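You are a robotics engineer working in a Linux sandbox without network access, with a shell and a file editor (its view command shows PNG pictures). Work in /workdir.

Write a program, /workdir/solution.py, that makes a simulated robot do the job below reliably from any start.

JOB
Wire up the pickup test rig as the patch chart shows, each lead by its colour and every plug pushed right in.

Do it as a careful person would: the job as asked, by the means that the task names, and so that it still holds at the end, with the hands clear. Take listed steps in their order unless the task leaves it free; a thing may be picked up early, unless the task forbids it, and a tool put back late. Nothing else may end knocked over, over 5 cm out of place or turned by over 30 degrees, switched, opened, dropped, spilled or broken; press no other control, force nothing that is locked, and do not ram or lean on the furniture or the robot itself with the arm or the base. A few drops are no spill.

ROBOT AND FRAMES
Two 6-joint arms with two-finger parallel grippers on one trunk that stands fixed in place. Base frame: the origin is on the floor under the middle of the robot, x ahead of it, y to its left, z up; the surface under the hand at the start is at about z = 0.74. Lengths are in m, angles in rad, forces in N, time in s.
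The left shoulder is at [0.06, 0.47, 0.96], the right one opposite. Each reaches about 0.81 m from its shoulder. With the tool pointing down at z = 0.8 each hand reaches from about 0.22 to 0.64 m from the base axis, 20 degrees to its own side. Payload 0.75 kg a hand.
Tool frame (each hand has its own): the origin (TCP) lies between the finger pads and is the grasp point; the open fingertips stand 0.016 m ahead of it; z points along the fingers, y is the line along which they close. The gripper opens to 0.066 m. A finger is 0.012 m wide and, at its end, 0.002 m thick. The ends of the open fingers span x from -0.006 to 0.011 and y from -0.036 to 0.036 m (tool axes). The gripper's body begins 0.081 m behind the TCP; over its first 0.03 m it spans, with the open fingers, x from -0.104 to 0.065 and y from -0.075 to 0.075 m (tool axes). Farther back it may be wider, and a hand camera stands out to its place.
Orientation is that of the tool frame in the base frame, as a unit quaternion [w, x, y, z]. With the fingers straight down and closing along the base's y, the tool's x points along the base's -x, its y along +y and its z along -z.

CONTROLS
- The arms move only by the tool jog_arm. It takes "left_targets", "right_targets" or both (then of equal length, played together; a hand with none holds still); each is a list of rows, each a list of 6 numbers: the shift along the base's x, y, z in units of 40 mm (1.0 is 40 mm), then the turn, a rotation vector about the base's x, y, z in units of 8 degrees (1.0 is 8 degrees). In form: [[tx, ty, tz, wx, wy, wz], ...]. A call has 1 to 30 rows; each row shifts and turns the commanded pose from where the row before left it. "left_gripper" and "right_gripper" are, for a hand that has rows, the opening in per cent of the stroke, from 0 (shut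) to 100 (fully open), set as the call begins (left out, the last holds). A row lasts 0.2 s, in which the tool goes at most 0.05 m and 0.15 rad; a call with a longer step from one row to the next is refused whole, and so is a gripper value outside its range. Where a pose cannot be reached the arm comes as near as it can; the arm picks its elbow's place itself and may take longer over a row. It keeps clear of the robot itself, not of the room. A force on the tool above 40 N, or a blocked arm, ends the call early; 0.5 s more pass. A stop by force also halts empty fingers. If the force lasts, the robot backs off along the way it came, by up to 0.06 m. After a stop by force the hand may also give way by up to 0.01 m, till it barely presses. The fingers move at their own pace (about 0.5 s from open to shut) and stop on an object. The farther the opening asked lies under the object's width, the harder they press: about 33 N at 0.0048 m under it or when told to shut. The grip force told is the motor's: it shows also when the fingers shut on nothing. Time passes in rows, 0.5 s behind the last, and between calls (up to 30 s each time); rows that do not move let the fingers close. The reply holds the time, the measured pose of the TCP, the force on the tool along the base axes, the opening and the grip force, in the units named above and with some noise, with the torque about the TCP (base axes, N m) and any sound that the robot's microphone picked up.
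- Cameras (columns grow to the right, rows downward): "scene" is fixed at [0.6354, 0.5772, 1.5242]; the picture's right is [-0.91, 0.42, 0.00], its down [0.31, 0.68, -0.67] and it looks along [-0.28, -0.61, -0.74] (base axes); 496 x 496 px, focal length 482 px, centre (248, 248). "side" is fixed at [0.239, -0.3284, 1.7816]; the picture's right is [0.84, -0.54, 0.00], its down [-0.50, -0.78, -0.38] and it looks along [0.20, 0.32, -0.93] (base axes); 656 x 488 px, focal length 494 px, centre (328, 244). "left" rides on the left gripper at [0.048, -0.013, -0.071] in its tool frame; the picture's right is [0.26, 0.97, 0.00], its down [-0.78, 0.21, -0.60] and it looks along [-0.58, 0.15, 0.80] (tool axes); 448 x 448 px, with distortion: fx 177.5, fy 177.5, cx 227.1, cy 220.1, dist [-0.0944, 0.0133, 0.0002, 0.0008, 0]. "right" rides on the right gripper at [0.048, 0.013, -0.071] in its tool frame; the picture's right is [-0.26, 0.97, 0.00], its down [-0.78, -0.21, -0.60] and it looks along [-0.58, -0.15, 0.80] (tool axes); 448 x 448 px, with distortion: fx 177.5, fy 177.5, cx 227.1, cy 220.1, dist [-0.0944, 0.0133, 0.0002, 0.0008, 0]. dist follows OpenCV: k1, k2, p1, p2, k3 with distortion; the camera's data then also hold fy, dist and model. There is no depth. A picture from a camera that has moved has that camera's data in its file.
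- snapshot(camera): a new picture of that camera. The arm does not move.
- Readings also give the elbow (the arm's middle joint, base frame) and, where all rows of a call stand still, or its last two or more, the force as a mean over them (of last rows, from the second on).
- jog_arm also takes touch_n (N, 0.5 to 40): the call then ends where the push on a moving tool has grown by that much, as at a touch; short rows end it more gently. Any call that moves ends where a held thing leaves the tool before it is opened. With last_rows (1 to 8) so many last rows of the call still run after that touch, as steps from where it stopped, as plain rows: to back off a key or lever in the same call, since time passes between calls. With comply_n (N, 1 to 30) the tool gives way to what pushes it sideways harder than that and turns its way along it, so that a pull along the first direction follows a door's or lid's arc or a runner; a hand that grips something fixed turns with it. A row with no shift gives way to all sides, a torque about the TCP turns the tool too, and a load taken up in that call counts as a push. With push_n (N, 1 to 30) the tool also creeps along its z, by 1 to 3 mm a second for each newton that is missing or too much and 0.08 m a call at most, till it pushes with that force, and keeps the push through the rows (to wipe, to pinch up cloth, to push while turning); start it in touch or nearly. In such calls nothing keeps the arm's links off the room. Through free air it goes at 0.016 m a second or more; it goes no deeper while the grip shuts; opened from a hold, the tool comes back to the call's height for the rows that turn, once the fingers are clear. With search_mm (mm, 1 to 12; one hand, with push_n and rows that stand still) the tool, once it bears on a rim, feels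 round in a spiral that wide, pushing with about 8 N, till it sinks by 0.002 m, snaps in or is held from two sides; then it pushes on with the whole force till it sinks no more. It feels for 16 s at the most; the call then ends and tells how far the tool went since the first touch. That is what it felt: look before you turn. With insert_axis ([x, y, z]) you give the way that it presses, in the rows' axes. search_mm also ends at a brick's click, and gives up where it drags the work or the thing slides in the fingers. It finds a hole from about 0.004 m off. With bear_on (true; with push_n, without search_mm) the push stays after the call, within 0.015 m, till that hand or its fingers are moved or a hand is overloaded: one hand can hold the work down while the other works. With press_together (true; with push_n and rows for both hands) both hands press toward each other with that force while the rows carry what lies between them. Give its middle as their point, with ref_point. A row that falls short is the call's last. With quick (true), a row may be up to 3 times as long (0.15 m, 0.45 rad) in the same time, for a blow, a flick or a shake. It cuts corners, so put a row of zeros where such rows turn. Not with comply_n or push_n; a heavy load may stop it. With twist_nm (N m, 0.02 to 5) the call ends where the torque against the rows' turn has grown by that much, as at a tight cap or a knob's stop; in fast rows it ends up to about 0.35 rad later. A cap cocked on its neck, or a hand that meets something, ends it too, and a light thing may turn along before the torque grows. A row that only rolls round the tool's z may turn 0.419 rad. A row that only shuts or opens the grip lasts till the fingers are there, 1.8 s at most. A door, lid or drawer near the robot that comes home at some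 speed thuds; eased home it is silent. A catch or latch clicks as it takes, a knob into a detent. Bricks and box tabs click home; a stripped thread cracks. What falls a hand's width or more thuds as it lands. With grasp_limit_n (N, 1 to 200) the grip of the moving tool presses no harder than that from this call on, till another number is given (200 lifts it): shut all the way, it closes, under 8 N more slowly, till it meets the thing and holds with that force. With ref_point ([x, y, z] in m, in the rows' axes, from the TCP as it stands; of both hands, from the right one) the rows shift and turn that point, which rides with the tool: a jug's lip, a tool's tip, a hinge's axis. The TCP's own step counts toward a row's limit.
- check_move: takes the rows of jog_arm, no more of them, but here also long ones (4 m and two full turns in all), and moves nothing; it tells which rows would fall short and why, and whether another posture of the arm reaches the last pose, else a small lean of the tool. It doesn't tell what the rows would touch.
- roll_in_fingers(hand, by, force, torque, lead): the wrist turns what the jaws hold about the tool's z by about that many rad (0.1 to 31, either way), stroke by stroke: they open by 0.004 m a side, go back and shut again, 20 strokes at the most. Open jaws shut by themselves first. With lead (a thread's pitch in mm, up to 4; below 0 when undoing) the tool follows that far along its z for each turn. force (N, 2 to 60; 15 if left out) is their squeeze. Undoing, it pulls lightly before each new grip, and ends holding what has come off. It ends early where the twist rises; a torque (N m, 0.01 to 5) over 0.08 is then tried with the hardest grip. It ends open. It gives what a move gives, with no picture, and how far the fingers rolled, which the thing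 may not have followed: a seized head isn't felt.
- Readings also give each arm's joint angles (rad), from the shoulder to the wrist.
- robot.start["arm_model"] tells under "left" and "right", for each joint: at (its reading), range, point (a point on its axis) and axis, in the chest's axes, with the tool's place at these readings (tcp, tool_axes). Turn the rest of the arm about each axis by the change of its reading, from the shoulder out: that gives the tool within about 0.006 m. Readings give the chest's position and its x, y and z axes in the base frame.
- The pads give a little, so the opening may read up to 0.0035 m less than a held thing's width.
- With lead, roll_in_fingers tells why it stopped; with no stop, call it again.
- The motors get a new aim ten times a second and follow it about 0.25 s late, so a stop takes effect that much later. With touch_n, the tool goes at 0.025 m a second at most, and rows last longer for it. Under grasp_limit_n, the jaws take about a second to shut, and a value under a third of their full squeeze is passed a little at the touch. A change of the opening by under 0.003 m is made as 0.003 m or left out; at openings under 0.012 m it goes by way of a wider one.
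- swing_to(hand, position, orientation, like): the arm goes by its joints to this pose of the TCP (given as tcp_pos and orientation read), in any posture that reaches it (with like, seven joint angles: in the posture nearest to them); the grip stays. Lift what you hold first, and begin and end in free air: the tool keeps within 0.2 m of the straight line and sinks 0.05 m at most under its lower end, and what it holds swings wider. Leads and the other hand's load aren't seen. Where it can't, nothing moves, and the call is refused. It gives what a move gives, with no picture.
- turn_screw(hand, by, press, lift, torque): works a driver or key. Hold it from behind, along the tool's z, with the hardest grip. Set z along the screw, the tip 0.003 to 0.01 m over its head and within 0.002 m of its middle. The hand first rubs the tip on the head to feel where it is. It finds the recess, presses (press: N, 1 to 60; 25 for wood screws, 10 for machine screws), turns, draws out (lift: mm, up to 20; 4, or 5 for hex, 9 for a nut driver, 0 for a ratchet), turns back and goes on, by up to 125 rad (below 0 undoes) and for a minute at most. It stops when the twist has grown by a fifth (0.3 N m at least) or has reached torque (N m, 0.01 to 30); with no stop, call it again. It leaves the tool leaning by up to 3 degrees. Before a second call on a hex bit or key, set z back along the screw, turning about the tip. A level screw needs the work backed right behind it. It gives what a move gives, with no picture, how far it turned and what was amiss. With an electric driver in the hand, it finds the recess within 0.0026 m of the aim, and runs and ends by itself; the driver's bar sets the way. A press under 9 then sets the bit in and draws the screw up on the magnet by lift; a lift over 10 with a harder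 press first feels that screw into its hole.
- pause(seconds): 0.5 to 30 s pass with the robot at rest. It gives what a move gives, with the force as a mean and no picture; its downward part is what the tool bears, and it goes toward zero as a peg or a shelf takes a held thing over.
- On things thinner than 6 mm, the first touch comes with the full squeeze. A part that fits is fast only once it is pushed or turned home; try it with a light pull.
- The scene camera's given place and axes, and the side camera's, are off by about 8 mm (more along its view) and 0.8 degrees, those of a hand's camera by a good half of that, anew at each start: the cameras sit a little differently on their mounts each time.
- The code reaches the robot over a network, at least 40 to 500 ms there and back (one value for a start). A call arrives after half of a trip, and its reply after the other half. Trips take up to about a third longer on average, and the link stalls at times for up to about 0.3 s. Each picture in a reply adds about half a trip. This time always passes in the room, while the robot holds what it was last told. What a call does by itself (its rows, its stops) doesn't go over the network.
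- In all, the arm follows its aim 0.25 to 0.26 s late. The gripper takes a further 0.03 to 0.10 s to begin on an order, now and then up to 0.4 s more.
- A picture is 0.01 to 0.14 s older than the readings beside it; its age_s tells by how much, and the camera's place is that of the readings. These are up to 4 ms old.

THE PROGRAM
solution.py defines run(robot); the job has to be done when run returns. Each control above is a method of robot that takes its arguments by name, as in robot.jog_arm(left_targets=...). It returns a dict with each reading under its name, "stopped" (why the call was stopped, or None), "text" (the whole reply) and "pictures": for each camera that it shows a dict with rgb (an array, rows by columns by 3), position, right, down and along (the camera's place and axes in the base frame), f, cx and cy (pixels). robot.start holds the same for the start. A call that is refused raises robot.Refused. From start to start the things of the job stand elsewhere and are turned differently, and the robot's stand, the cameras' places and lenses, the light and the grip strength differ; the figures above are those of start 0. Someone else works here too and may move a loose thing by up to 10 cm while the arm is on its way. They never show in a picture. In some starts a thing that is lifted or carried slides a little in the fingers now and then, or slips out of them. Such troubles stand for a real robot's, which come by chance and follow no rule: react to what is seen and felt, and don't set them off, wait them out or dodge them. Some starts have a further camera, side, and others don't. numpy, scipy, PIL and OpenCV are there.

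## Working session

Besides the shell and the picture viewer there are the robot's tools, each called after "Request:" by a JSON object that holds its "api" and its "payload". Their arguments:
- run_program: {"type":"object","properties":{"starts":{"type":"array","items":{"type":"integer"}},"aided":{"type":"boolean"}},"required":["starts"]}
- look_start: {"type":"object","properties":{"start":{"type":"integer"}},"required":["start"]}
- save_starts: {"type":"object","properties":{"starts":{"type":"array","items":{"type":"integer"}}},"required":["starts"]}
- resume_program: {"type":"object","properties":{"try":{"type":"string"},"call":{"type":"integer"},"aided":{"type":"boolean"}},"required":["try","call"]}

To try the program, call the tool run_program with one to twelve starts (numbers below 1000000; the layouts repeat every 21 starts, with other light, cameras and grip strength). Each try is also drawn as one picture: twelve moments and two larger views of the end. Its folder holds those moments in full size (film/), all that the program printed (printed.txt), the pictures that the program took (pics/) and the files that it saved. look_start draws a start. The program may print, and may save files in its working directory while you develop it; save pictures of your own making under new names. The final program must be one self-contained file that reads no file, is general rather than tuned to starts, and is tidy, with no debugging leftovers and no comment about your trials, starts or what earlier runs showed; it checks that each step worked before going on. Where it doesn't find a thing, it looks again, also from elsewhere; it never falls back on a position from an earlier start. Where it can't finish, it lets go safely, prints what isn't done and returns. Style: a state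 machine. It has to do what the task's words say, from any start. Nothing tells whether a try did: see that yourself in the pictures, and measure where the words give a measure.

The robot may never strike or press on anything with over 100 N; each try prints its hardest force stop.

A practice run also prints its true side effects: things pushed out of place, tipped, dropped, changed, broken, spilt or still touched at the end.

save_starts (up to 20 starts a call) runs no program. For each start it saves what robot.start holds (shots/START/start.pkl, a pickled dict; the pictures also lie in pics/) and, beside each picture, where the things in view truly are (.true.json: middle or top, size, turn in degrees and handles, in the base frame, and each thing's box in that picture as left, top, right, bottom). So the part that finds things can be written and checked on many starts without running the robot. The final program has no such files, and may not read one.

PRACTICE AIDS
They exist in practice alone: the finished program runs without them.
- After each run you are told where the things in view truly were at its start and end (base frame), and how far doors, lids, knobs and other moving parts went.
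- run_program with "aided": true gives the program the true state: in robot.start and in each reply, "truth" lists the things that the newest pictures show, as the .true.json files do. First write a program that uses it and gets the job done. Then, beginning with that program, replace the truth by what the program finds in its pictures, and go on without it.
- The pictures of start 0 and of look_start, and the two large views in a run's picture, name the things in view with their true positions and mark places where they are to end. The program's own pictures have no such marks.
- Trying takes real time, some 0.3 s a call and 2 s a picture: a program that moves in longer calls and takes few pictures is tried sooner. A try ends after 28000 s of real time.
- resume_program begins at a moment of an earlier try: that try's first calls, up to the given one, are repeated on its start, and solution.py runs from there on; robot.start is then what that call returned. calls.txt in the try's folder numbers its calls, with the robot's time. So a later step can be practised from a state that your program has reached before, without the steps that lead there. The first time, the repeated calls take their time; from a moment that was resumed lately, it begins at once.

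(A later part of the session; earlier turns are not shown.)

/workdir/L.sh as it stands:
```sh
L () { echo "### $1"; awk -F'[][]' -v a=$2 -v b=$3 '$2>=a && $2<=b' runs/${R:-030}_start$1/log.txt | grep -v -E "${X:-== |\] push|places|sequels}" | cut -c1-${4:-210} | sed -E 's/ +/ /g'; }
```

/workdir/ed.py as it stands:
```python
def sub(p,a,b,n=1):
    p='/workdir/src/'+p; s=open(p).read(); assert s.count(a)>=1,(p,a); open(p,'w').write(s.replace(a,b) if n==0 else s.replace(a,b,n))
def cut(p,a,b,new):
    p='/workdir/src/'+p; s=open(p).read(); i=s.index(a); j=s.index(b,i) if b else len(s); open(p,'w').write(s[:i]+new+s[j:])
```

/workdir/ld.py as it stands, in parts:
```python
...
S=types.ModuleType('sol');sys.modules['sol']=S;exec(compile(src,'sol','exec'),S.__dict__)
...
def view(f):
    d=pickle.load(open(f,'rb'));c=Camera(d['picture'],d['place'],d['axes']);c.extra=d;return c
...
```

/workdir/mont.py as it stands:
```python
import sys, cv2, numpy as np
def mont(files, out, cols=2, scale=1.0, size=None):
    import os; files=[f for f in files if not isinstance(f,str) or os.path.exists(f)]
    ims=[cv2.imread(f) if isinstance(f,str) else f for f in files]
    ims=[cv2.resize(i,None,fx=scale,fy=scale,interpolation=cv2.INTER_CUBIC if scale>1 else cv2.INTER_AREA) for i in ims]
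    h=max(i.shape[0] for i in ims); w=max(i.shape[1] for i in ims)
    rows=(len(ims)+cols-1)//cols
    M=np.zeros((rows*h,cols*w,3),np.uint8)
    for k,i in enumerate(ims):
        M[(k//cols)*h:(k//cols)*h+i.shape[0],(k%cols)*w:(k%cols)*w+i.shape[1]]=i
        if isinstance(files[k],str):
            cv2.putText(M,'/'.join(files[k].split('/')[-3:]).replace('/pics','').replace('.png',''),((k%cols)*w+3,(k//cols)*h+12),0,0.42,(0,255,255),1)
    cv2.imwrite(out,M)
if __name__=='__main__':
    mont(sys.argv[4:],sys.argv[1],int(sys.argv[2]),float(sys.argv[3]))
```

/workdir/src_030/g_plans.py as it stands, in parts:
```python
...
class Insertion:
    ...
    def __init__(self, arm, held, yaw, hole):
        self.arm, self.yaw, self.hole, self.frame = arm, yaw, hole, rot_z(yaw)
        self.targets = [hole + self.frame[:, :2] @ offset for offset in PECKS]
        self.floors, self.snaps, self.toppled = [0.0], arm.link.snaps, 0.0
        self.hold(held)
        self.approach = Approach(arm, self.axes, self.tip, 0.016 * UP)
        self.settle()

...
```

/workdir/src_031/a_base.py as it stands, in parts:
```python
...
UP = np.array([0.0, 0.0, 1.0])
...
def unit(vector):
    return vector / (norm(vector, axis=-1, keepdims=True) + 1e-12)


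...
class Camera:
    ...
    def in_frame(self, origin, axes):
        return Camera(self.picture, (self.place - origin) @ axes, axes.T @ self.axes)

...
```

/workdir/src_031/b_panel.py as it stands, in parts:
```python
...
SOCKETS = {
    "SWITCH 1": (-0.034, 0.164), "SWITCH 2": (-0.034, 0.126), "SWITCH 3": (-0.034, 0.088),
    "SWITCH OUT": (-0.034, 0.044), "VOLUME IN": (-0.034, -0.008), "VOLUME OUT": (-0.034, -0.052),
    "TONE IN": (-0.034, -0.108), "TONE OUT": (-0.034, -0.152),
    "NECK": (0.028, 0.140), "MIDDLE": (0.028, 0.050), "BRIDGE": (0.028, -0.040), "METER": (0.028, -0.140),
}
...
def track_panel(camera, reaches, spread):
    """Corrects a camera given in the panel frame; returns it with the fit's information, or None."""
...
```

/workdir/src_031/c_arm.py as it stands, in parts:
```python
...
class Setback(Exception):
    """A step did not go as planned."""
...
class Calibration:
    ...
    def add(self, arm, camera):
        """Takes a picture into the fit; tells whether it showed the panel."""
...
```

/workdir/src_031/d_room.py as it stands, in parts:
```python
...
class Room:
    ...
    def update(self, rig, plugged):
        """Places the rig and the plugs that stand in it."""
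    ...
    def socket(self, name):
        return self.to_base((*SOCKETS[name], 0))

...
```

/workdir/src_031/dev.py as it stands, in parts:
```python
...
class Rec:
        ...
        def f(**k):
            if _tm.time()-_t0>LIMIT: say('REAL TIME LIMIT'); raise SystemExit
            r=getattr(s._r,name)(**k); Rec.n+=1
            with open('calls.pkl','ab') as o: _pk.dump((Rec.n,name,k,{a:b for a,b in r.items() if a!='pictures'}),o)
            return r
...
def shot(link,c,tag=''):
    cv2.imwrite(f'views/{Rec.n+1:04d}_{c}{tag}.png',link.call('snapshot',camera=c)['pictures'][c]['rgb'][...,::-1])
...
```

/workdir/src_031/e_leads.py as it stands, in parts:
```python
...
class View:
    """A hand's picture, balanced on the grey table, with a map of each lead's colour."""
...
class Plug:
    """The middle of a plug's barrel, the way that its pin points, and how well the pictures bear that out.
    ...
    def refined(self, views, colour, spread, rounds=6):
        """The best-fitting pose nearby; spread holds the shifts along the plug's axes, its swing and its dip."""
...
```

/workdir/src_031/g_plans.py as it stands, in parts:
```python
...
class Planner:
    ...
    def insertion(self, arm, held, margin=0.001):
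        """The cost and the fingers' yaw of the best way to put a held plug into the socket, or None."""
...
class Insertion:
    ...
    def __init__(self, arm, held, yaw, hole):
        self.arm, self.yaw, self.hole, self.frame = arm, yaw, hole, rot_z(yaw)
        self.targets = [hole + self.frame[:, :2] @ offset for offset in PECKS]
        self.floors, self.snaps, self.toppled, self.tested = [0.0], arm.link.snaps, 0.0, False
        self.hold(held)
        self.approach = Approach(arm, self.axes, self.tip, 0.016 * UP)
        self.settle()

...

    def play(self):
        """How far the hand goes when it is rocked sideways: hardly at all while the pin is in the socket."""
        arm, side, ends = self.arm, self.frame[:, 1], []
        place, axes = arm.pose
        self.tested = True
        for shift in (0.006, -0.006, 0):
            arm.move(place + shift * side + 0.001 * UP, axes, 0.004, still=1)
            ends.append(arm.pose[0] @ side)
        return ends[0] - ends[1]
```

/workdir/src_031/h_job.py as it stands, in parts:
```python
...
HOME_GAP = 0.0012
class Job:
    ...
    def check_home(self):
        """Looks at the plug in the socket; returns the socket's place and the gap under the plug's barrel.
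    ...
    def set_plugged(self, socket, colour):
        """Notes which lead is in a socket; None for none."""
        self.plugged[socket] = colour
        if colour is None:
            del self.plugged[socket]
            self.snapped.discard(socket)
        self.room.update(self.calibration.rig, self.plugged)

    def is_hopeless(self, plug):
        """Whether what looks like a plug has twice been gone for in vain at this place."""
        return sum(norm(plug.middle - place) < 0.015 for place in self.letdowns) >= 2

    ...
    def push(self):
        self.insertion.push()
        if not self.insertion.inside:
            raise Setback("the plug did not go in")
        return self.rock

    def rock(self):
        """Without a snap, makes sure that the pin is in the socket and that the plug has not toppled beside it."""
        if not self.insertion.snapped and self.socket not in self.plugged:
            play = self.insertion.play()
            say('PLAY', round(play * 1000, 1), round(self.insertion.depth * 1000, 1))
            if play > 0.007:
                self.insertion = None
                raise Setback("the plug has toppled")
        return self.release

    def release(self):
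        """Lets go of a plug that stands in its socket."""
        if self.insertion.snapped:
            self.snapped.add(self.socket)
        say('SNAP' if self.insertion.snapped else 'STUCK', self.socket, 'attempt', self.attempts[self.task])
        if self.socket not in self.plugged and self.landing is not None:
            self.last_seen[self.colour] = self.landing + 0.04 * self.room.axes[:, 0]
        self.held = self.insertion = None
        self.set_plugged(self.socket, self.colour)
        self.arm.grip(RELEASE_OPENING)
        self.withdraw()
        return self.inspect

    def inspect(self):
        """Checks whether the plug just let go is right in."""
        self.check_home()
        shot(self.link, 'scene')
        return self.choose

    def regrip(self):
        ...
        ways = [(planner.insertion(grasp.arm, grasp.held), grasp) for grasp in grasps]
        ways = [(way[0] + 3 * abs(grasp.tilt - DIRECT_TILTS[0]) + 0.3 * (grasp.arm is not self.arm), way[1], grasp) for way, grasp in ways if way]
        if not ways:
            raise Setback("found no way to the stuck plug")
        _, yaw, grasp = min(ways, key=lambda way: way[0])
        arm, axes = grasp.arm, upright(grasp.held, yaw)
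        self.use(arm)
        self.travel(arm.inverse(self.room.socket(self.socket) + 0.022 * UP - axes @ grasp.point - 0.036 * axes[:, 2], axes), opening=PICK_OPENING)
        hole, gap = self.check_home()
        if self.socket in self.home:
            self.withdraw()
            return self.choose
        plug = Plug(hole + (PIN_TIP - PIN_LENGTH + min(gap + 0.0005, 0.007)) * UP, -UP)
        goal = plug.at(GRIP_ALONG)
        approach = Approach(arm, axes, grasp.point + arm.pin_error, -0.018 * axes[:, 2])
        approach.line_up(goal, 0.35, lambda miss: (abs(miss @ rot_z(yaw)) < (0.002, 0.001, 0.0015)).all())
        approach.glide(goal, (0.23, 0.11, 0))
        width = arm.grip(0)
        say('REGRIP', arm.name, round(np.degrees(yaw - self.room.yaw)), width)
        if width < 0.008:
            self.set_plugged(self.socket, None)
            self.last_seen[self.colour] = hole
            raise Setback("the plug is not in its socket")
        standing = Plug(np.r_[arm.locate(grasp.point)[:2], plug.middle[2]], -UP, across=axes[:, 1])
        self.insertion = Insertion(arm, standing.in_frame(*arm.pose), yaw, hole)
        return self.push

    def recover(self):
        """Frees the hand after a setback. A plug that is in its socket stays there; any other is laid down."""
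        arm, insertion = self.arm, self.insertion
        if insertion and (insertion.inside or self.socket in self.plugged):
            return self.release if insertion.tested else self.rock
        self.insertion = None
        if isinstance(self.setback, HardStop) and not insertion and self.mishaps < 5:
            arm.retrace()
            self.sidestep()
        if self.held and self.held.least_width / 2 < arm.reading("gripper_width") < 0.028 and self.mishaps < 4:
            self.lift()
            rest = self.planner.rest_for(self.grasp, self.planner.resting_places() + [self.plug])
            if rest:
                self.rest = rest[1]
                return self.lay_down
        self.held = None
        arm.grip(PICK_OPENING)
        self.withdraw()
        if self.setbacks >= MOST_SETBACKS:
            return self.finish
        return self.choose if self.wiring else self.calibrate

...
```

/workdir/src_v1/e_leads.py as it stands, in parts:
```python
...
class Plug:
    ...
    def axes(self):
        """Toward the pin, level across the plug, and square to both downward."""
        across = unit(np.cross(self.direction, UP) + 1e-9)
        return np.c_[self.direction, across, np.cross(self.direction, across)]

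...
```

```bash
cd /workdir; cat ld.py; cat t34.py; ls runs | sed 's/_start.*//' | uniq -c | tail -8; grep -c "not in its socket" runs/0{25,26,27,28,29,30,31}_start*/log.txt | grep -v ":0"
```

```text
import sys,types,pickle,glob,numpy as np,cv2
src=''.join(open(f).read() for f in sorted(glob.glob('/workdir/src/[a-z]_*.py')))
S=types.ModuleType('sol');sys.modules['sol']=S;exec(compile(src,'sol','exec'),S.__dict__)
globals().update({k:v for k,v in S.__dict__.items() if not k.startswith('__')})
np.set_printoptions(precision=4,suppress=True,linewidth=200)
def view(f):
    d=pickle.load(open(f,'rb'));c=Camera(d['picture'],d['place'],d['axes']);c.extra=d;return c
def calls(run):
    f=open(run+'/calls.pkl','rb');o=[]
    while 1:
        try:o.append(pickle.load(f))
        except EOFError:return o
def V(f,room=None):
    c=view(f);c.fingers=c.extra['fingers'];return View(c,room or c.extra['room'])
def VN(run,n): return V(glob.glob(f'/workdir/runs/{run}/views/{n:04d}*.pkl')[0])
from ld import *
import re,sys
from mont import mont
S.say=lambda *a:None
R=[]
for d in sorted(glob.glob('runs/030_start*')):
    sock=None
    for l in open(d+'/log.txt'):
        m=re.match(r'\[(\d+)\] (.*)',l)
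        if not m: continue
        n,x=int(m[1]),m[2]
        if x.startswith('=='):
            mm=re.match(r'== \w+ (\w+) (.*) (left|right) t',x);col,sock=mm[1],mm[2]
        if x.startswith('standing'): R.append((d[5:],n,col,sock,x.split()[1]))
pickle.dump(R,open('/tmp/st.pkl','wb'))
ims=[]
for run,n,col,sock,g in R:
    if col!='white' : continue
    v=VN(run,n);c=v.camera
    px=c.project(v.room.socket(sock)+0.012*UP).round().astype(int)
    im=cv2.resize(c.rgb[px[1]-35:px[1]+35,px[0]-24:px[0]+24,::-1],None,fx=3,fy=3,interpolation=cv2.INTER_CUBIC)[::-1,::-1].copy()
    cv2.putText(im,f"{run[9:]}.{n} {sock[-2:]} {g}",(2,12),0,0.45,(0,255,255),1);ims.append(im)
mont(ims,'/tmp/m.png',11)
      6 024
      6 025
     12 026
      1 027
      1 028
      8 029
     12 030
     12 031
runs/029_start5/log.txt:1
runs/030_start3/log.txt:1
runs/030_start9/log.txt:1
runs/031_start10/log.txt:1
runs/031_start2/log.txt:1
```

```bash
cd /workdir; cat > t41.py <<'E'
from ld import *
import re,sys,copy
from mont import mont
S.say=lambda *a:None
R=[]
for d in sorted(glob.glob('runs/03[01]_start*')+glob.glob('runs/029_start*')):
    sock=None
    for l in open(d+'/log.txt'):
        m=re.match(r'\[(\d+)\] (.*)',l)
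        if not m: continue
        n,x=int(m[1]),m[2]
        if x.startswith('=='):
            mm=re.match(r'== (\w+) (\w+) (.*) (left|right) t',x);state,col,sock=mm[1],mm[2],mm[3]
        if x.startswith('standing'): R.append([d[5:],n,col,sock,x.split()[1],state,''])
        if 'not in its socket' in x: R[-1][-1]=R[-2][-1]='OUT'
out=[]
for run,n,col,sock,g,state,flag in R:
    c=view(glob.glob(f'/workdir/runs/{run}/views/{n:04d}*.pkl')[0]);c.fingers=c.extra['fingers'];room=c.extra['room']
    if not hasattr(room,'loops'): room.loops=[]
    room.update(np.r_[room.origin,room.yaw],{k:v for k,v in room.plugged.items() if k!=sock})
    v=View(c,room)
    ex=c.in_frame(room.origin,room.axes);f=track_panel(ex,(),(0.0015,0.006)) or track_panel(ex,(8,4),(0.003,0.006))
    hole=c.place+c.axes@f[0].axes.T@(np.r_[SOCKETS[sock],0]-f[0].place) if f else room.socket(sock)
    p=Plug(hole+0.015*UP,-UP,across=unit(np.cross(c.place-hole,UP))).refined([v],col,(0.003,0.0004,0,0.04,0))
    out.append((run,n,col,sock,g,state,flag,p.score,(p.middle-hole)[2],hole))
pickle.dump(out,open('/tmp/st.pkl','wb'))
for col in ('red','white','blue','green','yellow','purple'):
    s=np.array([o[7] for o in out if o[2]==col and not o[6]]);print(col,len(s),np.round(np.percentile(s,[0,2,10,50,90]),2))
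for o in out:
    if o[6] or o[7]<0.55: print(o[:7],round(o[7],2),round(o[8]*1000,1))
E
python3 t41.py
```

```text
red 102 [0.72 0.78 0.87 0.95 0.96]
white 130 [0.   0.01 0.07 0.28 0.61]
blue 111 [0.76 0.79 0.87 0.94 0.96]
green 101 [0.76 0.79 0.89 0.95 0.96]
yellow 73 [0.82 0.84 0.89 0.95 0.96]
purple 96 [0.8  0.81 0.86 0.93 0.95]
('029_start0', 146, 'white', 'SWITCH 2', '0.16', 'release', '') 0.27 21.5
('029_start0', 180, 'white', 'MIDDLE', '0.03', 'release', '') 0.12 17.0
('029_start0', 183, 'white', 'MIDDLE', '0.0', 'regrip', '') 0.04 16.9
('029_start0', 195, 'white', 'MIDDLE', '0.06', 'release', '') 0.19 12.5
('029_start1', 207, 'white', 'SWITCH 2', '0.19', 'release', '') 0.22 8.0
('029_start1', 210, 'white', 'SWITCH 2', '0.25', 'regrip', '') 0.38 18.9
('029_start1', 223, 'white', 'SWITCH 2', '0.19', 'release', '') 0.32 11.8
('029_start1', 259, 'white', 'MIDDLE', '0.04', 'release', '') 0.33 -1.8
('029_start1', 262, 'white', 'MIDDLE', '0.06', 'regrip', '') 0.29 5.0
('029_start1', 271, 'white', 'MIDDLE', '0.14', 'release', '') 0.42 -5.5
('029_start11', 158, 'white', 'MIDDLE', '0.0', 'release', '') 0.07 16.5
('029_start11', 161, 'white', 'MIDDLE', '0.02', 'regrip', '') 0.17 18.9
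('029_start11', 172, 'white', 'MIDDLE', '0.03', 'release', '') 0.16 14.6
('029_start13', 154, 'white', 'SWITCH 2', '0.19', 'release', '') 0.43 11.4
('029_start13', 184, 'white', 'MIDDLE', '0.08', 'release', '') 0.36 -4.8
('029_start2', 141, 'white', 'SWITCH 2', '0.09', 'release', '') 0.21 8.8
('029_start2', 144, 'white', 'SWITCH 2', '0.14', 'regrip', '') 0.35 21.3
('029_start2', 154, 'white', 'SWITCH 2', '0.13', 'release', '') 0.32 11.1
('029_start2', 181, 'white', 'MIDDLE', '0.08', 'release', '') 0.36 -4.0
('029_start4', 187, 'white', 'MIDDLE', '0.12', 'release', '') 0.17 15.8
('029_start5', 173, 'white', 'MIDDLE', '0.0', 'release', '') 0.26 -2.3
('029_start5', 241, 'white', 'SWITCH 2', '0.1', 'release', 'OUT') 0.01 6.4
('029_start5', 244, 'white', 'SWITCH 2', '0.05', 'regrip', 'OUT') 0.12 5.4
('029_start8', 186, 'white', 'MIDDLE', '0.13', 'release', '') 0.14 17.2
('030_start10', 196, 'white', 'SWITCH 2', '3.5', 'inspect', '') 0.09 21.5
('030_start10', 199, 'white', 'SWITCH 2', '4.2', 'regrip', '') 0.29 16.5
('030_start10', 214, 'white', 'SWITCH 2', '0.5', 'inspect', '') 0.29 13.0
('030_start10', 249, 'white', 'MIDDLE', '0', 'inspect', '') 0.18 17.6
('030_start11', 155, 'white', 'MIDDLE', '0.7', 'inspect', '') 0.29 -4.9
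('030_start12', 169, 'white', 'SWITCH 2', '4.8', 'inspect', '') 0.25 24.2
('030_start12', 172, 'white', 'SWITCH 2', '5.2', 'regrip', '') 0.28 18.1
('030_start12', 183, 'white', 'SWITCH 2', '0.0', 'inspect', '') 0.29 12.6
('030_start12', 238, 'white', 'MIDDLE', '6.0', 'inspect', '') 0.01 20.4
('030_start12', 241, 'white', 'MIDDLE', '5.8', 'regrip', '') 0.05 17.6
('030_start12', 251, 'white', 'MIDDLE', '0', 'inspect', '') 0.2 14.0
('030_start14', 185, 'white', 'SWITCH 2', '4.8', 'inspect', '') 0.33 17.2
('030_start14', 188, 'white', 'SWITCH 2', '4.5', 'regrip', '') 0.28 16.2
('030_start14', 200, 'white', 'SWITCH 2', '0.7', 'inspect', '') 0.32 9.8
('030_start14', 231, 'white', 'MIDDLE', '1.3', 'inspect', '') 0.21 -3.9
('030_start14', 234, 'white', 'MIDDLE', '1.3', 'regrip', '') 0.13 14.8
('030_start14', 242, 'white', 'MIDDLE', '0.3', 'inspect', '') 0.43 -5.7
('030_start15', 176, 'white', 'SWITCH 2', '4.2', 'inspect', '') 0.08 7.8
('030_start15', 179, 'white', 'SWITCH 2', '5.2', 'regrip', '') 0.14 18.0
('030_start15', 190, 'white', 'SWITCH 2', '0.3', 'inspect', '') 0.25 8.5
('030_start15', 226, 'white', 'MIDDLE', '4.2', 'inspect', '') 0.03 15.5
('030_start15', 229, 'white', 'MIDDLE', '4.2', 'regrip', '') 0.04 16.4
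('030_start15', 241, 'white', 'MIDDLE', '0', 'inspect', '') 0.15 15.4
('030_start16', 187, 'white', 'SWITCH 2', '3.3', 'inspect', '') 0.25 25.3
('030_start16', 190, 'white', 'SWITCH 2', '3.3', 'regrip', '') 0.26 6.1
('030_start16', 204, 'white', 'SWITCH 2', '0.7', 'inspect', '') 0.26 12.4
('030_start16', 237, 'white', 'MIDDLE', '0.5', 'inspect', '') 0.03 1.1
('030_start3', 161, 'white', 'SWITCH 2', '4.2', 'inspect', '') 0.38 12.6
('030_start3', 164, 'white', 'SWITCH 2', '3.8', 'regrip', '') 0.43 13.6
('030_start3', 181, 'white', 'SWITCH 2', '4.5', 'inspect', '') 0.4 14.9
('030_start3', 184, 'white', 'SWITCH 2', '4.2', 'regrip', '') 0.39 13.9
('030_start3', 197, 'white', 'SWITCH 2', '3.8', 'inspect', '') 0.43 13.3
('030_start3', 251, 'white', 'MIDDLE', '0.3', 'inspect', '') 0.07 2.0
('030_start3', 254, 'white', 'SWITCH 2', '0', 'regrip', 'OUT') 0.49 15.8
('030_start3', 257, 'white', 'MIDDLE', '3.8', 'regrip', 'OUT') 0.13 16.1
('030_start4', 172, 'white', 'SWITCH 2', '0.3', 'inspect', '') 0.27 5.8
('030_start4', 214, 'white', 'MIDDLE', '0.5', 'inspect', '') 0.31 -1.5
('030_start6', 148, 'white', 'SWITCH 2', '4.8', 'inspect', '') 0.24 31.7
('030_start6', 151, 'white', 'SWITCH 2', '4.5', 'regrip', '') 0.25 17.4
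('030_start6', 163, 'white', 'SWITCH 2', '0.0', 'inspect', '') 0.22 10.8
('030_start6', 204, 'white', 'MIDDLE', '0', 'inspect', '') 0.42 -6.1
('030_start7', 177, 'white', 'SWITCH 2', '0.5', 'inspect', '') 0.4 11.3
('030_start7', 216, 'white', 'MIDDLE', '0.0', 'inspect', '') 0.32 -1.2
('030_start9', 203, 'white', 'SWITCH 2', '0.5', 'inspect', 'OUT') 0.56 3.1
('030_start9', 206, 'white', 'SWITCH 2', '0', 'regrip', 'OUT') 0.26 3.0
('030_start9', 249, 'white', 'SWITCH 2', '3.5', 'inspect', '') 0.47 11.1
('030_start9', 252, 'white', 'SWITCH 2', '3.8', 'regrip', '') 0.44 17.9
('030_start9', 265, 'white', 'SWITCH 2', '5.0', 'inspect', '') 0.52 11.1
('030_start9', 304, 'white', 'MIDDLE', '6.0', 'inspect', '') 0.07 18.7
('030_start9', 310, 'white', 'MIDDLE', '5.8', 'regrip', '') 0.05 17.9
('030_start9', 324, 'white', 'MIDDLE', '0.0', 'inspect', '') 0.29 -5.3
('031_start0', 147, 'white', 'SWITCH 2', '0.3', 'inspect', '') 0.23 7.1
('031_start0', 184, 'white', 'MIDDLE', '6.5', 'inspect', '') 0.0 15.1
('031_start0', 187, 'white', 'MIDDLE', '6.5', 'regrip', '') 0.04 17.3
('031_start0', 197, 'white', 'MIDDLE', '0.0', 'inspect', '') 0.22 12.0
('031_start1', 264, 'white', 'MIDDLE', '0.5', 'inspect', '') 0.31 -0.6
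('031_start10', 224, 'white', 'SWITCH 2', '1.3', 'inspect', '') 0.36 12.2
('031_start10', 227, 'white', 'SWITCH 2', '0.0', 'regrip', '') 0.26 12.6
('031_start10', 665, 'purple', 'TONE OUT', '0', 'inspect', 'OUT') 0.06 31.8
('031_start10', 668, 'purple', 'TONE OUT', '0', 'regrip', 'OUT') -0.02 24.7
('031_start16', 177, 'white', 'SWITCH 2', '3.3', 'inspect', '') 0.22 16.4
('031_start16', 180, 'white', 'SWITCH 2', '3.8', 'regrip', '') 0.26 22.8
('031_start16', 194, 'white', 'SWITCH 2', '1.3', 'inspect', '') 0.3 14.1
('031_start16', 197, 'white', 'SWITCH 2', '1.5', 'regrip', '') 0.23 14.1
('031_start16', 206, 'white', 'SWITCH 2', '0.7', 'inspect', '') 0.17 11.8
('031_start16', 240, 'white', 'MIDDLE', '0.0', 'inspect', '') 0.2 4.7
('031_start17', 279, 'white', 'SWITCH 2', '2.0', 'inspect', '') 0.35 6.2
('031_start17', 282, 'white', 'SWITCH 2', '0.7', 'regrip', '') 0.33 17.6
('031_start17', 325, 'white', 'MIDDLE', '0.3', 'inspect', '') 0.0 14.0
('031_start18', 272, 'white', 'SWITCH 2', '5.8', 'inspect', '') 0.28 18.1
('031_start18', 275, 'white', 'SWITCH 2', '5.5', 'regrip', '') 0.24 18.2
('031_start18', 287, 'white', 'SWITCH 2', '1.7', 'inspect', '') 0.31 9.5
('031_start18', 290, 'white', 'SWITCH 2', '0.7', 'regrip', '') 0.32 10.9
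('031_start18', 347, 'white', 'MIDDLE', '1.0', 'inspect', '') 0.19 1.7
('031_start19', 152, 'white', 'SWITCH 2', '2.3', 'inspect', '') 0.25 9.3
('031_start19', 155, 'white', 'SWITCH 2', '1.7', 'regrip', '') 0.23 11.2
('031_start19', 168, 'white', 'SWITCH 2', '1.7', 'inspect', '') 0.27 12.0
('031_start19', 171, 'white', 'SWITCH 2', '1.7', 'regrip', '') 0.25 10.2
('031_start19', 185, 'white', 'SWITCH 2', '1.0', 'inspect', '') 0.26 11.0
('031_start19', 221, 'white', 'MIDDLE', '0.0', 'inspect', '') 0.36 -4.9
('031_start2', 162, 'white', 'SWITCH 2', '1.5', 'inspect', '') 0.2 11.0
('031_start2', 165, 'white', 'SWITCH 2', '1.5', 'regrip', '') 0.19 11.0
('031_start2', 178, 'white', 'SWITCH 2', '1.3', 'inspect', '') 0.19 11.0
('031_start2', 181, 'white', 'SWITCH 2', '0.5', 'regrip', '') 0.19 11.9
('031_start2', 222, 'white', 'MIDDLE', '0.3', 'inspect', '') 0.16 16.1
('031_start2', 626, 'yellow', 'VOLUME OUT', '0', 'inspect', 'OUT') 0.22 -15.8
('031_start2', 630, 'yellow', 'VOLUME OUT', '0.3', 'regrip', 'OUT') 0.0 14.4
('031_start20', 148, 'white', 'SWITCH 2', '4.0', 'inspect', '') 0.28 18.2
('031_start20', 151, 'white', 'SWITCH 2', '4.0', 'regrip', '') 0.39 16.7
('031_start20', 164, 'white', 'SWITCH 2', '0.7', 'inspect', '') 0.32 7.4
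('031_start20', 198, 'white', 'MIDDLE', '0.5', 'inspect', '') 0.23 -3.7
('031_start3', 155, 'white', 'SWITCH 2', '4.5', 'inspect', '') 0.33 7.4
('031_start3', 158, 'white', 'SWITCH 2', '4.0', 'regrip', '') 0.34 16.6
('031_start3', 170, 'white', 'SWITCH 2', '1.3', 'inspect', '') 0.4 14.1
('031_start3', 173, 'white', 'SWITCH 2', '0', 'regrip', '') 0.4 11.5
('031_start3', 286, 'white', 'MIDDLE', '0', 'inspect', '') 0.34 -1.8
('031_start5', 203, 'white', 'SWITCH 2', '1.0', 'inspect', '') 0.17 13.3
('031_start5', 235, 'white', 'MIDDLE', '0.5', 'inspect', '') 0.0 14.4
('031_start8', 175, 'white', 'SWITCH 2', '3.8', 'regrip', '') 0.47 9.7
('031_start8', 222, 'white', 'MIDDLE', '0.0', 'inspect', '') 0.3 -2.5
```

```bash
cd /workdir; cat > t42.py <<'E'
import re,glob
from collections import Counter
c=Counter()
for d in sorted(glob.glob('runs/03[01]_start*')):
    sn=set()
    for l in open(d+'/log.txt'):
        m=re.match(r'\[(\d+)\] (.*)',l)
        if not m: continue
        n,x=int(m[1]),m[2]
        if x.startswith('=='):
            mm=re.match(r'== (\w+) (\w+) (.*) (left|right) t',x);state,col,sock=mm[1],mm[2],mm[3]
        if x.startswith('SNAP'): sn.add(sock)
        if 'not in its socket' in x: print('   OUT',d,n)
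        if x.startswith('standing'):
            g=x.split()[1];g=9 if g=='False' else float(g)
            c[col=='white',sock in sn,min(int(g/0.6)*0.6,3)]+=1
            if sock not in sn and g<2.4: print(d,n,col,sock,state,g)
for k in sorted(c):print(k,c[k])
E
python3 t42.py
```

```text
runs/030_start14 231 white MIDDLE inspect 1.3
runs/030_start14 234 white MIDDLE regrip 1.3
runs/030_start3 251 white MIDDLE inspect 0.3
   OUT runs/030_start3 260
runs/030_start3 388 blue SWITCH 3 inspect 1.0
runs/030_start3 391 blue SWITCH 3 regrip 1.0
runs/030_start7 544 yellow VOLUME OUT inspect 1.7
runs/030_start7 547 yellow VOLUME OUT regrip 1.7
runs/030_start9 203 white SWITCH 2 inspect 0.5
runs/030_start9 206 white SWITCH 2 regrip 0.0
   OUT runs/030_start9 209
runs/031_start10 417 blue BRIDGE inspect 2.3
runs/031_start10 420 blue BRIDGE regrip 2.3
runs/031_start10 665 purple TONE OUT inspect 0.0
runs/031_start10 668 purple TONE OUT regrip 0.0
   OUT runs/031_start10 672
runs/031_start16 194 white SWITCH 2 inspect 1.3
runs/031_start16 197 white SWITCH 2 regrip 1.5
runs/031_start19 737 yellow VOLUME OUT inspect 1.0
runs/031_start19 740 yellow VOLUME OUT regrip 1.3
runs/031_start2 626 yellow VOLUME OUT inspect 0.0
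runs/031_start2 630 yellow VOLUME OUT regrip 0.3
   OUT runs/031_start2 633
runs/031_start20 280 blue BRIDGE inspect 2.0
runs/031_start20 283 blue BRIDGE regrip 2.0
(False, False, 0.0) 4
(False, False, 0.6) 3
(False, False, 1.2) 3
(False, False, 1.7999999999999998) 4
(False, False, 2.4) 11
(False, False, 3) 131
(False, True, 0.0) 236
(False, True, 0.6) 2
(True, False, 0.0) 3
(True, False, 1.2) 4
(True, False, 3.0) 32
(True, True, 0.0) 33
(True, True, 0.6) 12
(True, True, 1.2) 10
(True, True, 1.7999999999999998) 2
(True, True, 3) 8
```

```bash
cd /workdir; cat > p1.py <<'E'
from ed import *
H='src/h_job.py'
cut(H,'    def rock(self):','    def release(self):','')
sub(H,'''            raise Setback("the plug did not go in")
        return self.rock''','''            raise Setback("the plug did not go in")
        return self.release''')
sub(H,'return self.release if insertion.tested else self.rock','return self.release')
sub(H,'''        self.check_home()
        shot(self.link, 'scene')
        return self.choose
''','''        hole, gap = self.check_home()
        shot(self.link, 'scene')
        if gap < HOME_GAP / 2 and self.socket not in self.snapped | self.home:
            self.give_up_socket(hole)
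        return self.choose
''')
sub(H,'''            self.set_plugged(self.socket, None)
            self.last_seen[self.colour] = hole
            raise Setback("the plug is not in its socket")
''','''            self.give_up_socket(hole)
''')
sub(H,'''    def is_hopeless(self, plug):''','''    def give_up_socket(self, hole):
        """Notes that the plug taken to stand in the socket does not, and is to be sought nearby."""
        self.set_plugged(self.socket, None)
        self.last_seen[self.colour] = hole
        raise Setback("the plug is not in its socket")

    def is_hopeless(self, plug):''')
G='src/g_plans.py'
s=open(G).read();s=s[:s.index('\n    def play(self):')];open(G,'w').write(s)
sub(G,'self.floors, self.snaps, self.toppled, self.tested = [0.0], arm.link.snaps, 0.0, False','self.floors, self.snaps, self.toppled = [0.0], arm.link.snaps, 0.0')
E
cat ed.py; python3 p1.py; tail -5 src/g_plans.py; grep -n "def push" -A12 src/h_job.py; . L.sh; R=031 L 2 425 636 190
```

```text
def sub(p,a,b,n=1):
    p='/workdir/src/'+p; s=open(p).read(); assert s.count(a)>=1,(p,a); open(p,'w').write(s.replace(a,b) if n==0 else s.replace(a,b,n))
def cut(p,a,b,new):
    p='/workdir/src/'+p; s=open(p).read(); i=s.index(a); j=s.index(b,i) if b else len(s); open(p,'w').write(s[:i]+new+s[j:])
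        self.tested = True
        for shift in (0.006, -0.006, 0):
            arm.move(place + shift * side + 0.001 * UP, axes, 0.004, still=1)
            ends.append(arm.pose[0] @ side)
        return ends[0] - ends[1]
542:    def push(self):
543-        self.insertion.push()
544-        if not self.insertion.inside:
545-            raise Setback("the plug did not go in")
546-        return self.rock
547-
548-    def rock(self):
549-        """Without a snap, makes sure that the pin is in the socket and that the plug has not toppled beside it."""
550-        if not self.insertion.snapped and self.socket not in self.plugged:
551-            play = self.insertion.play()
552-            say('PLAY', round(play * 1000, 1), round(self.insertion.depth * 1000, 1))
553-            if play > 0.007:
554-                self.insertion = None
### 2
[425] SNAP TONE OUT attempt 1
[428] standing 0
[428] SEATED TONE OUT attempt 1
[432] guesses ['<[175.5 259.8 -36. ] yaw -111 dip 0.0 s 0.95>', '<[212.6 245.6 -36. ] yaw -110 dip -0.0 s 0.94>']
[432] plan 20 6.34 <[242.5 379. -36. ] yaw 157 dip -0.0 s 0.93> left tilt -30 z [ 0.4924 -0.0868 -0.866 ] rest <[-175. -30. -32.] yaw 85 dip -0.0 s 0.00>
[439] width 0.0025 33.3 passes 3 miss [ 0.9 -0.1 3.1]
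[449] guesses ['<[-167.4 -45. -36. ] yaw -154 dip -0.0 s 0.93>', '<[-180.9 -7.1 -36. ] yaw -166 dip -0.0 s 0.83>', '<[-114.7 -11. -36. ] yaw -24 dip 0.0 s 0.68>', '<[-137.1 3.2 
[451] plugs ['<[-179.5 -6.4 -35.8] yaw -166 dip 0.1 s 0.90>', '<[-167.7 -45. -36.1] yaw -155 dip 2.5 s 0.94>', '<[-118.7 -14.7 -11.6] yaw 13 dip 62.5 s 0.66>'] ['<[-179.7 -5.6 -35
[451] plan 104 4.61 <[-119.2 -14.3 -11.8] yaw 14 dip 61.3 s 0.66> right tilt 42 z [ 0.6081 -0.5258 -0.5948] rest None
[455] measure <[-115.1 -18. -19.3] yaw -164 dip 82.4 s 0.39> <[-114.6 -17.8 -19.3] yaw 161 dip 81.1 s 0.39> shift [ 8.3 -0.4 4.6] base [np.float64(0.68)]
[455] SETBACK yellow the plug is not where it was
[459] guesses ['<[-159.7 -35.4 -36. ] yaw -164 dip -0.0 s 0.82>', '<[-163.2 -4.7 -36. ] yaw -168 dip -0.0 s 0.81>', '<[-121.7 -26.6 -36. ] yaw 12 dip 0.0 s 0.64>']
[461] plugs ['<[-163.1 -4.9 -37.2] yaw -167 dip 1.8 s 0.87>', '<[-159.7 -35.8 -36.1] yaw -165 dip 0.6 s 0.85>'] ['<[-163.2 -4.3 -35.9] yaw -168 dip 1.2 s 0.87>', '<[-159.9 -35.3 -3
[461] plan 189 6.5 <[-163.2 -4.3 -35.9] yaw -168 dip 1.2 s 0.87> right tilt -15 z [ 0.2525 0.1186 -0.9603] rest <[-175. -90. -32.] yaw 85 dip -0.0 s 0.00>
[463] measure <[-161.9 -4.7 -37. ] yaw -167 dip 3.0 s 0.91> <[-162.1 -4.1 -35.7] yaw -167 dip 0.5 s 0.91> shift [-1.1 -0.1 -0.2] base [np.float64(0.59)]
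[467] width 0.0101 33.1 passes 1 miss [-0.7 0.3 0.1]
[477] guesses ['<[-267.2 -130.1 -36. ] yaw 103 dip -0.0 s 0.86>', '<[-251. -169.3 -36. ] yaw -57 dip 0.0 s 0.79>', '<[-185.9 -114.7 -36. ] yaw 60 dip -0.0 s 0.78>', '<[-211. -135.2 -36
[479] plugs ['<[-185.8 -114.1 -34.9] yaw 60 dip 2.3 s 0.80>', '<[-236. -135.7 -1.3] yaw -106 dip 40.0 s 0.65>'] ['<[-185.7 -114.2 -34.9] yaw 60 dip 1.0 s 0.80>', '<[-235.1 -135.8 -1.5
[479] plan 164 3.85 <[-185.7 -114.2 -34.9] yaw 60 dip 1.0 s 0.80> right tilt 37 z [ 0.1732 0.5624 -0.8085] rest None
[481] measure <[-173.3 -112. -47.1] yaw 57 dip 11.2 s 0.76> <[-173.9 -111.5 -46.4] yaw 57 dip 8.6 s 0.76> shift [ 8.4 8.9 11.3] base [np.float64(0.64)]
[481] SETBACK yellow the plug is not where it was
[485] guesses ['<[-192.1 -171.7 -36. ] yaw -109 dip -0.0 s 0.81>', '<[-170.9 -119.9 -36. ] yaw 66 dip 0.0 s 0.79>', '<[-196.4 -133.6 -36. ] yaw 48 dip 0.0 s 0.66>']
[487] plugs ['<[-171.4 -120.3 -35. ] yaw 66 dip 0.8 s 0.77>', '<[-196.7 -133.9 -36.3] yaw 48 dip 1.9 s 0.70>', '<[-180.4 -128.8 -36.4] yaw 7 dip -1.7 s 0.54>'] ['<[-171.4 -120.2 -34.3] y
[487] plan 58 4.31 <[-171.4 -120.2 -34.3] yaw 66 dip -4.2 s 0.77> right tilt 42 z [ 0.1383 0.7081 -0.6924] rest None
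[491] measure <[-176.9 -117.3 -30.2] yaw 55 dip 10.1 s 0.75> <[-177.1 -117.1 -29.4] yaw 54 dip 10.1 s 0.75> shift [ 1. -6.4 -4.9] base [np.float64(0.74)]
[496] width 0.0078 32.7 passes 2 miss [ 0. -0.5 -0.1]
[496] SETBACK yellow the fingers missed the plug
[500] guesses ['<[-254.2 -107.7 -36. ] yaw 76 dip -0.0 s 0.61>', '<[-200.1 -132.7 -36. ] yaw -157 dip 0.0 s 0.56>', '<[-224.3 -160.4 -36. ] yaw -164 dip -0.0 s 0.55>']
[502] plugs ['<[-216.5 -154. -34.5] yaw -110 dip 14.9 s 0.58>', '<[-242.2 -120.7 3.7] yaw 71 dip -15.6 s 0.63>'] ['<[-216.2 -154.3 -34. ] yaw -111 dip 16.1 s 0.58>', '<[-242. -120.7 
[502] plan 118 4.3 <[-216.2 -154.3 -34. ] yaw -111 dip 16.1 s 0.58> right tilt 42 z [ 0.2968 -0.513 -0.8054] rest None
[504] measure <[-217.5 -154.4 -33.5] yaw -112 dip 30.9 s 0.43> <[-217.4 -154.7 -33. ] yaw -112 dip 27.7 s 0.43> shift [ 0.6 0.2 -1.5] base [np.float64(0.54)]
[504] SETBACK yellow the plug is not where it was
[508] guesses ['<[-197.8 -130. -36. ] yaw 86 dip 0.0 s 0.58>', '<[-224.3 -162.8 -36. ] yaw -165 dip -0.0 s 0.53>']
[510] plugs ['<[-225.4 -156.3 -16.6] yaw -62 dip 5.7 s 0.59>', '<[-227.5 -162.8 -30.5] yaw -170 dip -13.2 s 0.57>'] ['<[-224.9 -156. -16.1] yaw -64 dip 5.3 s 0.59>', '<[-227.4 -163.2 -3
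[510] plan 84 4.62 <[-224.9 -156. -16.1] yaw -64 dip 5.3 s 0.59> right tilt 37 z [ 0.326 -0.4126 -0.8506] rest None
[513] measure <[-226.3 -156.7 -17.4] yaw -65 dip 7.5 s 0.61> <[-225.4 -156.4 -16.9] yaw -66 dip 7.3 s 0.61> shift [0.2 0.6 0.8] base [np.float64(0.75)]
[517] width 0.0023 32.4 passes 1 miss [-0.4 -1.2 0.2]
[517] SETBACK yellow the fingers missed the plug
[521] guesses ['<[-201. -129.1 -36. ] yaw 52 dip 0.0 s 0.64>']
[523] plugs ['<[-244.9 -115.6 -15.1] yaw 118 dip 8.9 s 0.68>', '<[-200.6 -128.7 -35.6] yaw 52 dip -2.3 s 0.60>'] ['<[-245.3 -115.8 -15.2] yaw 116 dip 8.8 s 0.68>', '<[-200.4 -128.9 -35.4
[523] plan 124 3.69 <[-245.3 -115.8 -15.2] yaw 116 dip 8.8 s 0.68> right tilt 37 z [-0.2946 0.3691 -0.8815] rest None
[527] measure <[-246.3 -112.9 -8.8] yaw 123 dip 6.2 s 0.49> <[-246.9 -113.2 -8.2] yaw 119 dip 6.3 s 0.49> shift [ 2. -0.3 -7.4] base [np.float64(0.75)]
[531] width 0.0025 33.0 passes 1 miss [ 0.5 -0.3 -0.1]
[531] SETBACK yellow the fingers missed the plug
[535] guesses []
[537] guesses ['<[-254.9 -116.9 -36. ] yaw 118 dip -0.0 s 0.75>']
[539] plugs ['<[-228. -153.2 -18.1] yaw -75 dip 35.4 s 0.55>'] ['<[-227.9 -153.3 -17.9] yaw -77 dip 39.3 s 0.55>']
[539] plan 128 4.69 <[-227.9 -153.3 -17.9] yaw -77 dip 39.3 s 0.55> right tilt 37 z [ 0.1581 0.1035 -0.982 ] rest None
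[543] measure <[-223.2 -158.3 -25.8] yaw -51 dip 33.5 s 0.47> <[-222.3 -157.7 -25.6] yaw -56 dip 33.1 s 0.47> shift [ 9.1 -3.8 3.4] base [np.float64(0.67)]
[543] SETBACK yellow the plug is not where it was
[547] guesses []
[549] guesses ['<[-255.6 -117.1 -36. ] yaw 119 dip -0.0 s 0.72>']
[551] plugs [] []
[553] guesses ['<[-256.9 -139.5 -36. ] yaw 137 dip -0.0 s 0.74>', '<[-227.7 -164.7 -36. ] yaw -162 dip 0.0 s 0.57>', '<[-255.1 -164.6 -36. ] yaw -46 dip -0.0 s 0.52>']
[555] plugs [] []
[557] plugs [] []
[559] guesses []
[561] guesses []
[563] guesses []
[565] guesses ['<[-243.3 -230.4 -36. ] yaw 169 dip -0.0 s 0.81>', '<[-190.3 -142. -36. ] yaw 71 dip 0.0 s 0.71>']
[567] plugs [] []
[569] plugs ['<[-194.1 -153.1 -35.3] yaw -121 dip 36.7 s 0.74>', '<[-158.7 -100.5 -6.7] yaw 60 dip -19.9 s 0.67>'] ['<[-193.2 -152.9 -36.1] yaw -117 dip 36.5 s 0.74>', '<[-158.4 -100.7 
[569] plan 82 3.96 <[-193.2 -152.9 -36.1] yaw -117 dip 36.5 s 0.74> right tilt 37 z [ 0.0297 -0.0178 -0.9994] rest None
[571] measure <[-197.3 -149.3 -29.5] yaw -132 dip 29.1 s 0.48> <[-197. -149.2 -30.2] yaw -134 dip 21.0 s 0.48> shift [-4.8 4.9 -4.1] base [np.float64(0.57)]
[575] width 0.0 27.4 passes 1 miss [0.8 0.5 0.7]
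[575] SETBACK yellow the fingers missed the plug
[579] guesses ['<[-161.7 -126.8 -36. ] yaw 28 dip 0.0 s 0.84>', '<[-168.7 -109. -36. ] yaw 2 dip -0.0 s 0.81>', '<[-197.1 -109.7 -36. ] yaw 95 dip 0.0 s 0.55>']
[581] plugs ['<[-161.7 -126.7 -35.8] yaw 28 dip -2.0 s 0.79>'] ['<[-161.8 -126.4 -35.9] yaw 28 dip 0.2 s 0.79>']
[581] plan 4 6.47 <[-161.8 -126.4 -35.9] yaw 28 dip 0.2 s 0.79> right tilt 42 z [ 0.5018 0.4395 -0.745 ] rest None
[584] measure <[-165.8 -122.1 -30.2] yaw 22 dip 3.5 s 0.42> <[-165.8 -122.2 -30.6] yaw 24 dip 3.8 s 0.42> shift [-1.5 -5.5 -5.3] base [np.float64(0.76)]
[584] SETBACK yellow the plug is not where it was
[588] guesses ['<[-202.2 -99. -36. ] yaw 30 dip -0.0 s 0.78>']
[590] plugs ['<[-202.4 -99.5 -35.1] yaw 31 dip 2.4 s 0.85>'] ['<[-202.7 -99. -34.4] yaw 30 dip 3.2 s 0.85>']
[590] plan 24 4.11 <[-202.7 -99. -34.4] yaw 30 dip 3.2 s 0.85> right tilt 37 z [ 0.5488 0.2303 -0.8036] rest None
[596] measure <[-201.9 -101.3 -34.1] yaw 27 dip -0.4 s 0.94> <[-202. -101. -33.8] yaw 28 dip -1.6 s 0.94> shift [-0.5 2.1 -0.1] base [np.float64(0.79)]
[600] width 0.011 32.9 passes 1 miss [ 2.2 1. -0.1]
[601] inhand 0.57 [-5.8 -0.1 -0. ] 0.011
[602] way 0.89 yaw -7 [ 0.87 0.61 1.75 -1.52 0.6 2.05]
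[602] landing [-160. -102. -42.]
[608] hole [-1.2 0.3 -0.1]
[608] cords {}
[608] inhand 0.74 [-7.8 -0.6 -0. ] 0.011
[612] peck [0. 0. 0.] 2 miss [-0.2 0.5 -0.7] at [-0.2 -1.1 -3.3] toppled 0.0
[613] PINERR right [-0.2 -1.2 0. ] drift 0.0 learnt [0.5 0.1 0.1] pecks 1
[623] PLAY 0.8 9.8
[623] STUCK VOLUME OUT attempt 12
[626] standing 0
[630] standing 0.3
[633] REGRIP right 60 0.0
[633] SETBACK yellow the plug is not in its socketTraceback (most recent call last):
  File "/workdir/p1.py", line 3, in <module>
    cut(H,'    def rock(self):','    def release(self):','')
    ~~~^^^^^^^^^^^^^^^^^^^^^^^^^^^^^^^^^^^^^^^^^^^^^^^^^^^^^
  File "/workdir/ed.py", line 4, in cut
    p='/workdir/src/'+p; s=open(p).read(); i=s.index(a); j=s.index(b,i) if b else len(s); open(p,'w').write(s[:i]+new+s[j:])
                           ~~~~^^^
FileNotFoundError: [Errno 2] No such file or directory: '/workdir/src/src/h_job.py'
```

```bash
cd /workdir; sed -i "s#'src/#'#" p1.py; sed -i "s#s=open(G).read()#s=open('src/'+G).read()#; s#open(G,'w')#open('src/'+G,'w')#" p1.py; python3 p1.py; tail -5 src/g_plans.py; v=runs/031_start2/views; python3 mont.py /tmp/m.png 4 0.85 $v/0449*.png $v/0451*.png $v/0459*.png $v/0477*.png $v/0479*.png $v/0485*.png $v/0500*.png $v/0502*.png $v/0521*.png $v/0565*.png $v/0579*.png $v/0588*.png
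```

```text
        for force, twists, sway in PUSHES:
            if self.snapped or not 0.004 < self.depth < 0.0165:
                break
            self.press(force, twists, sway)
        self.ease()
```

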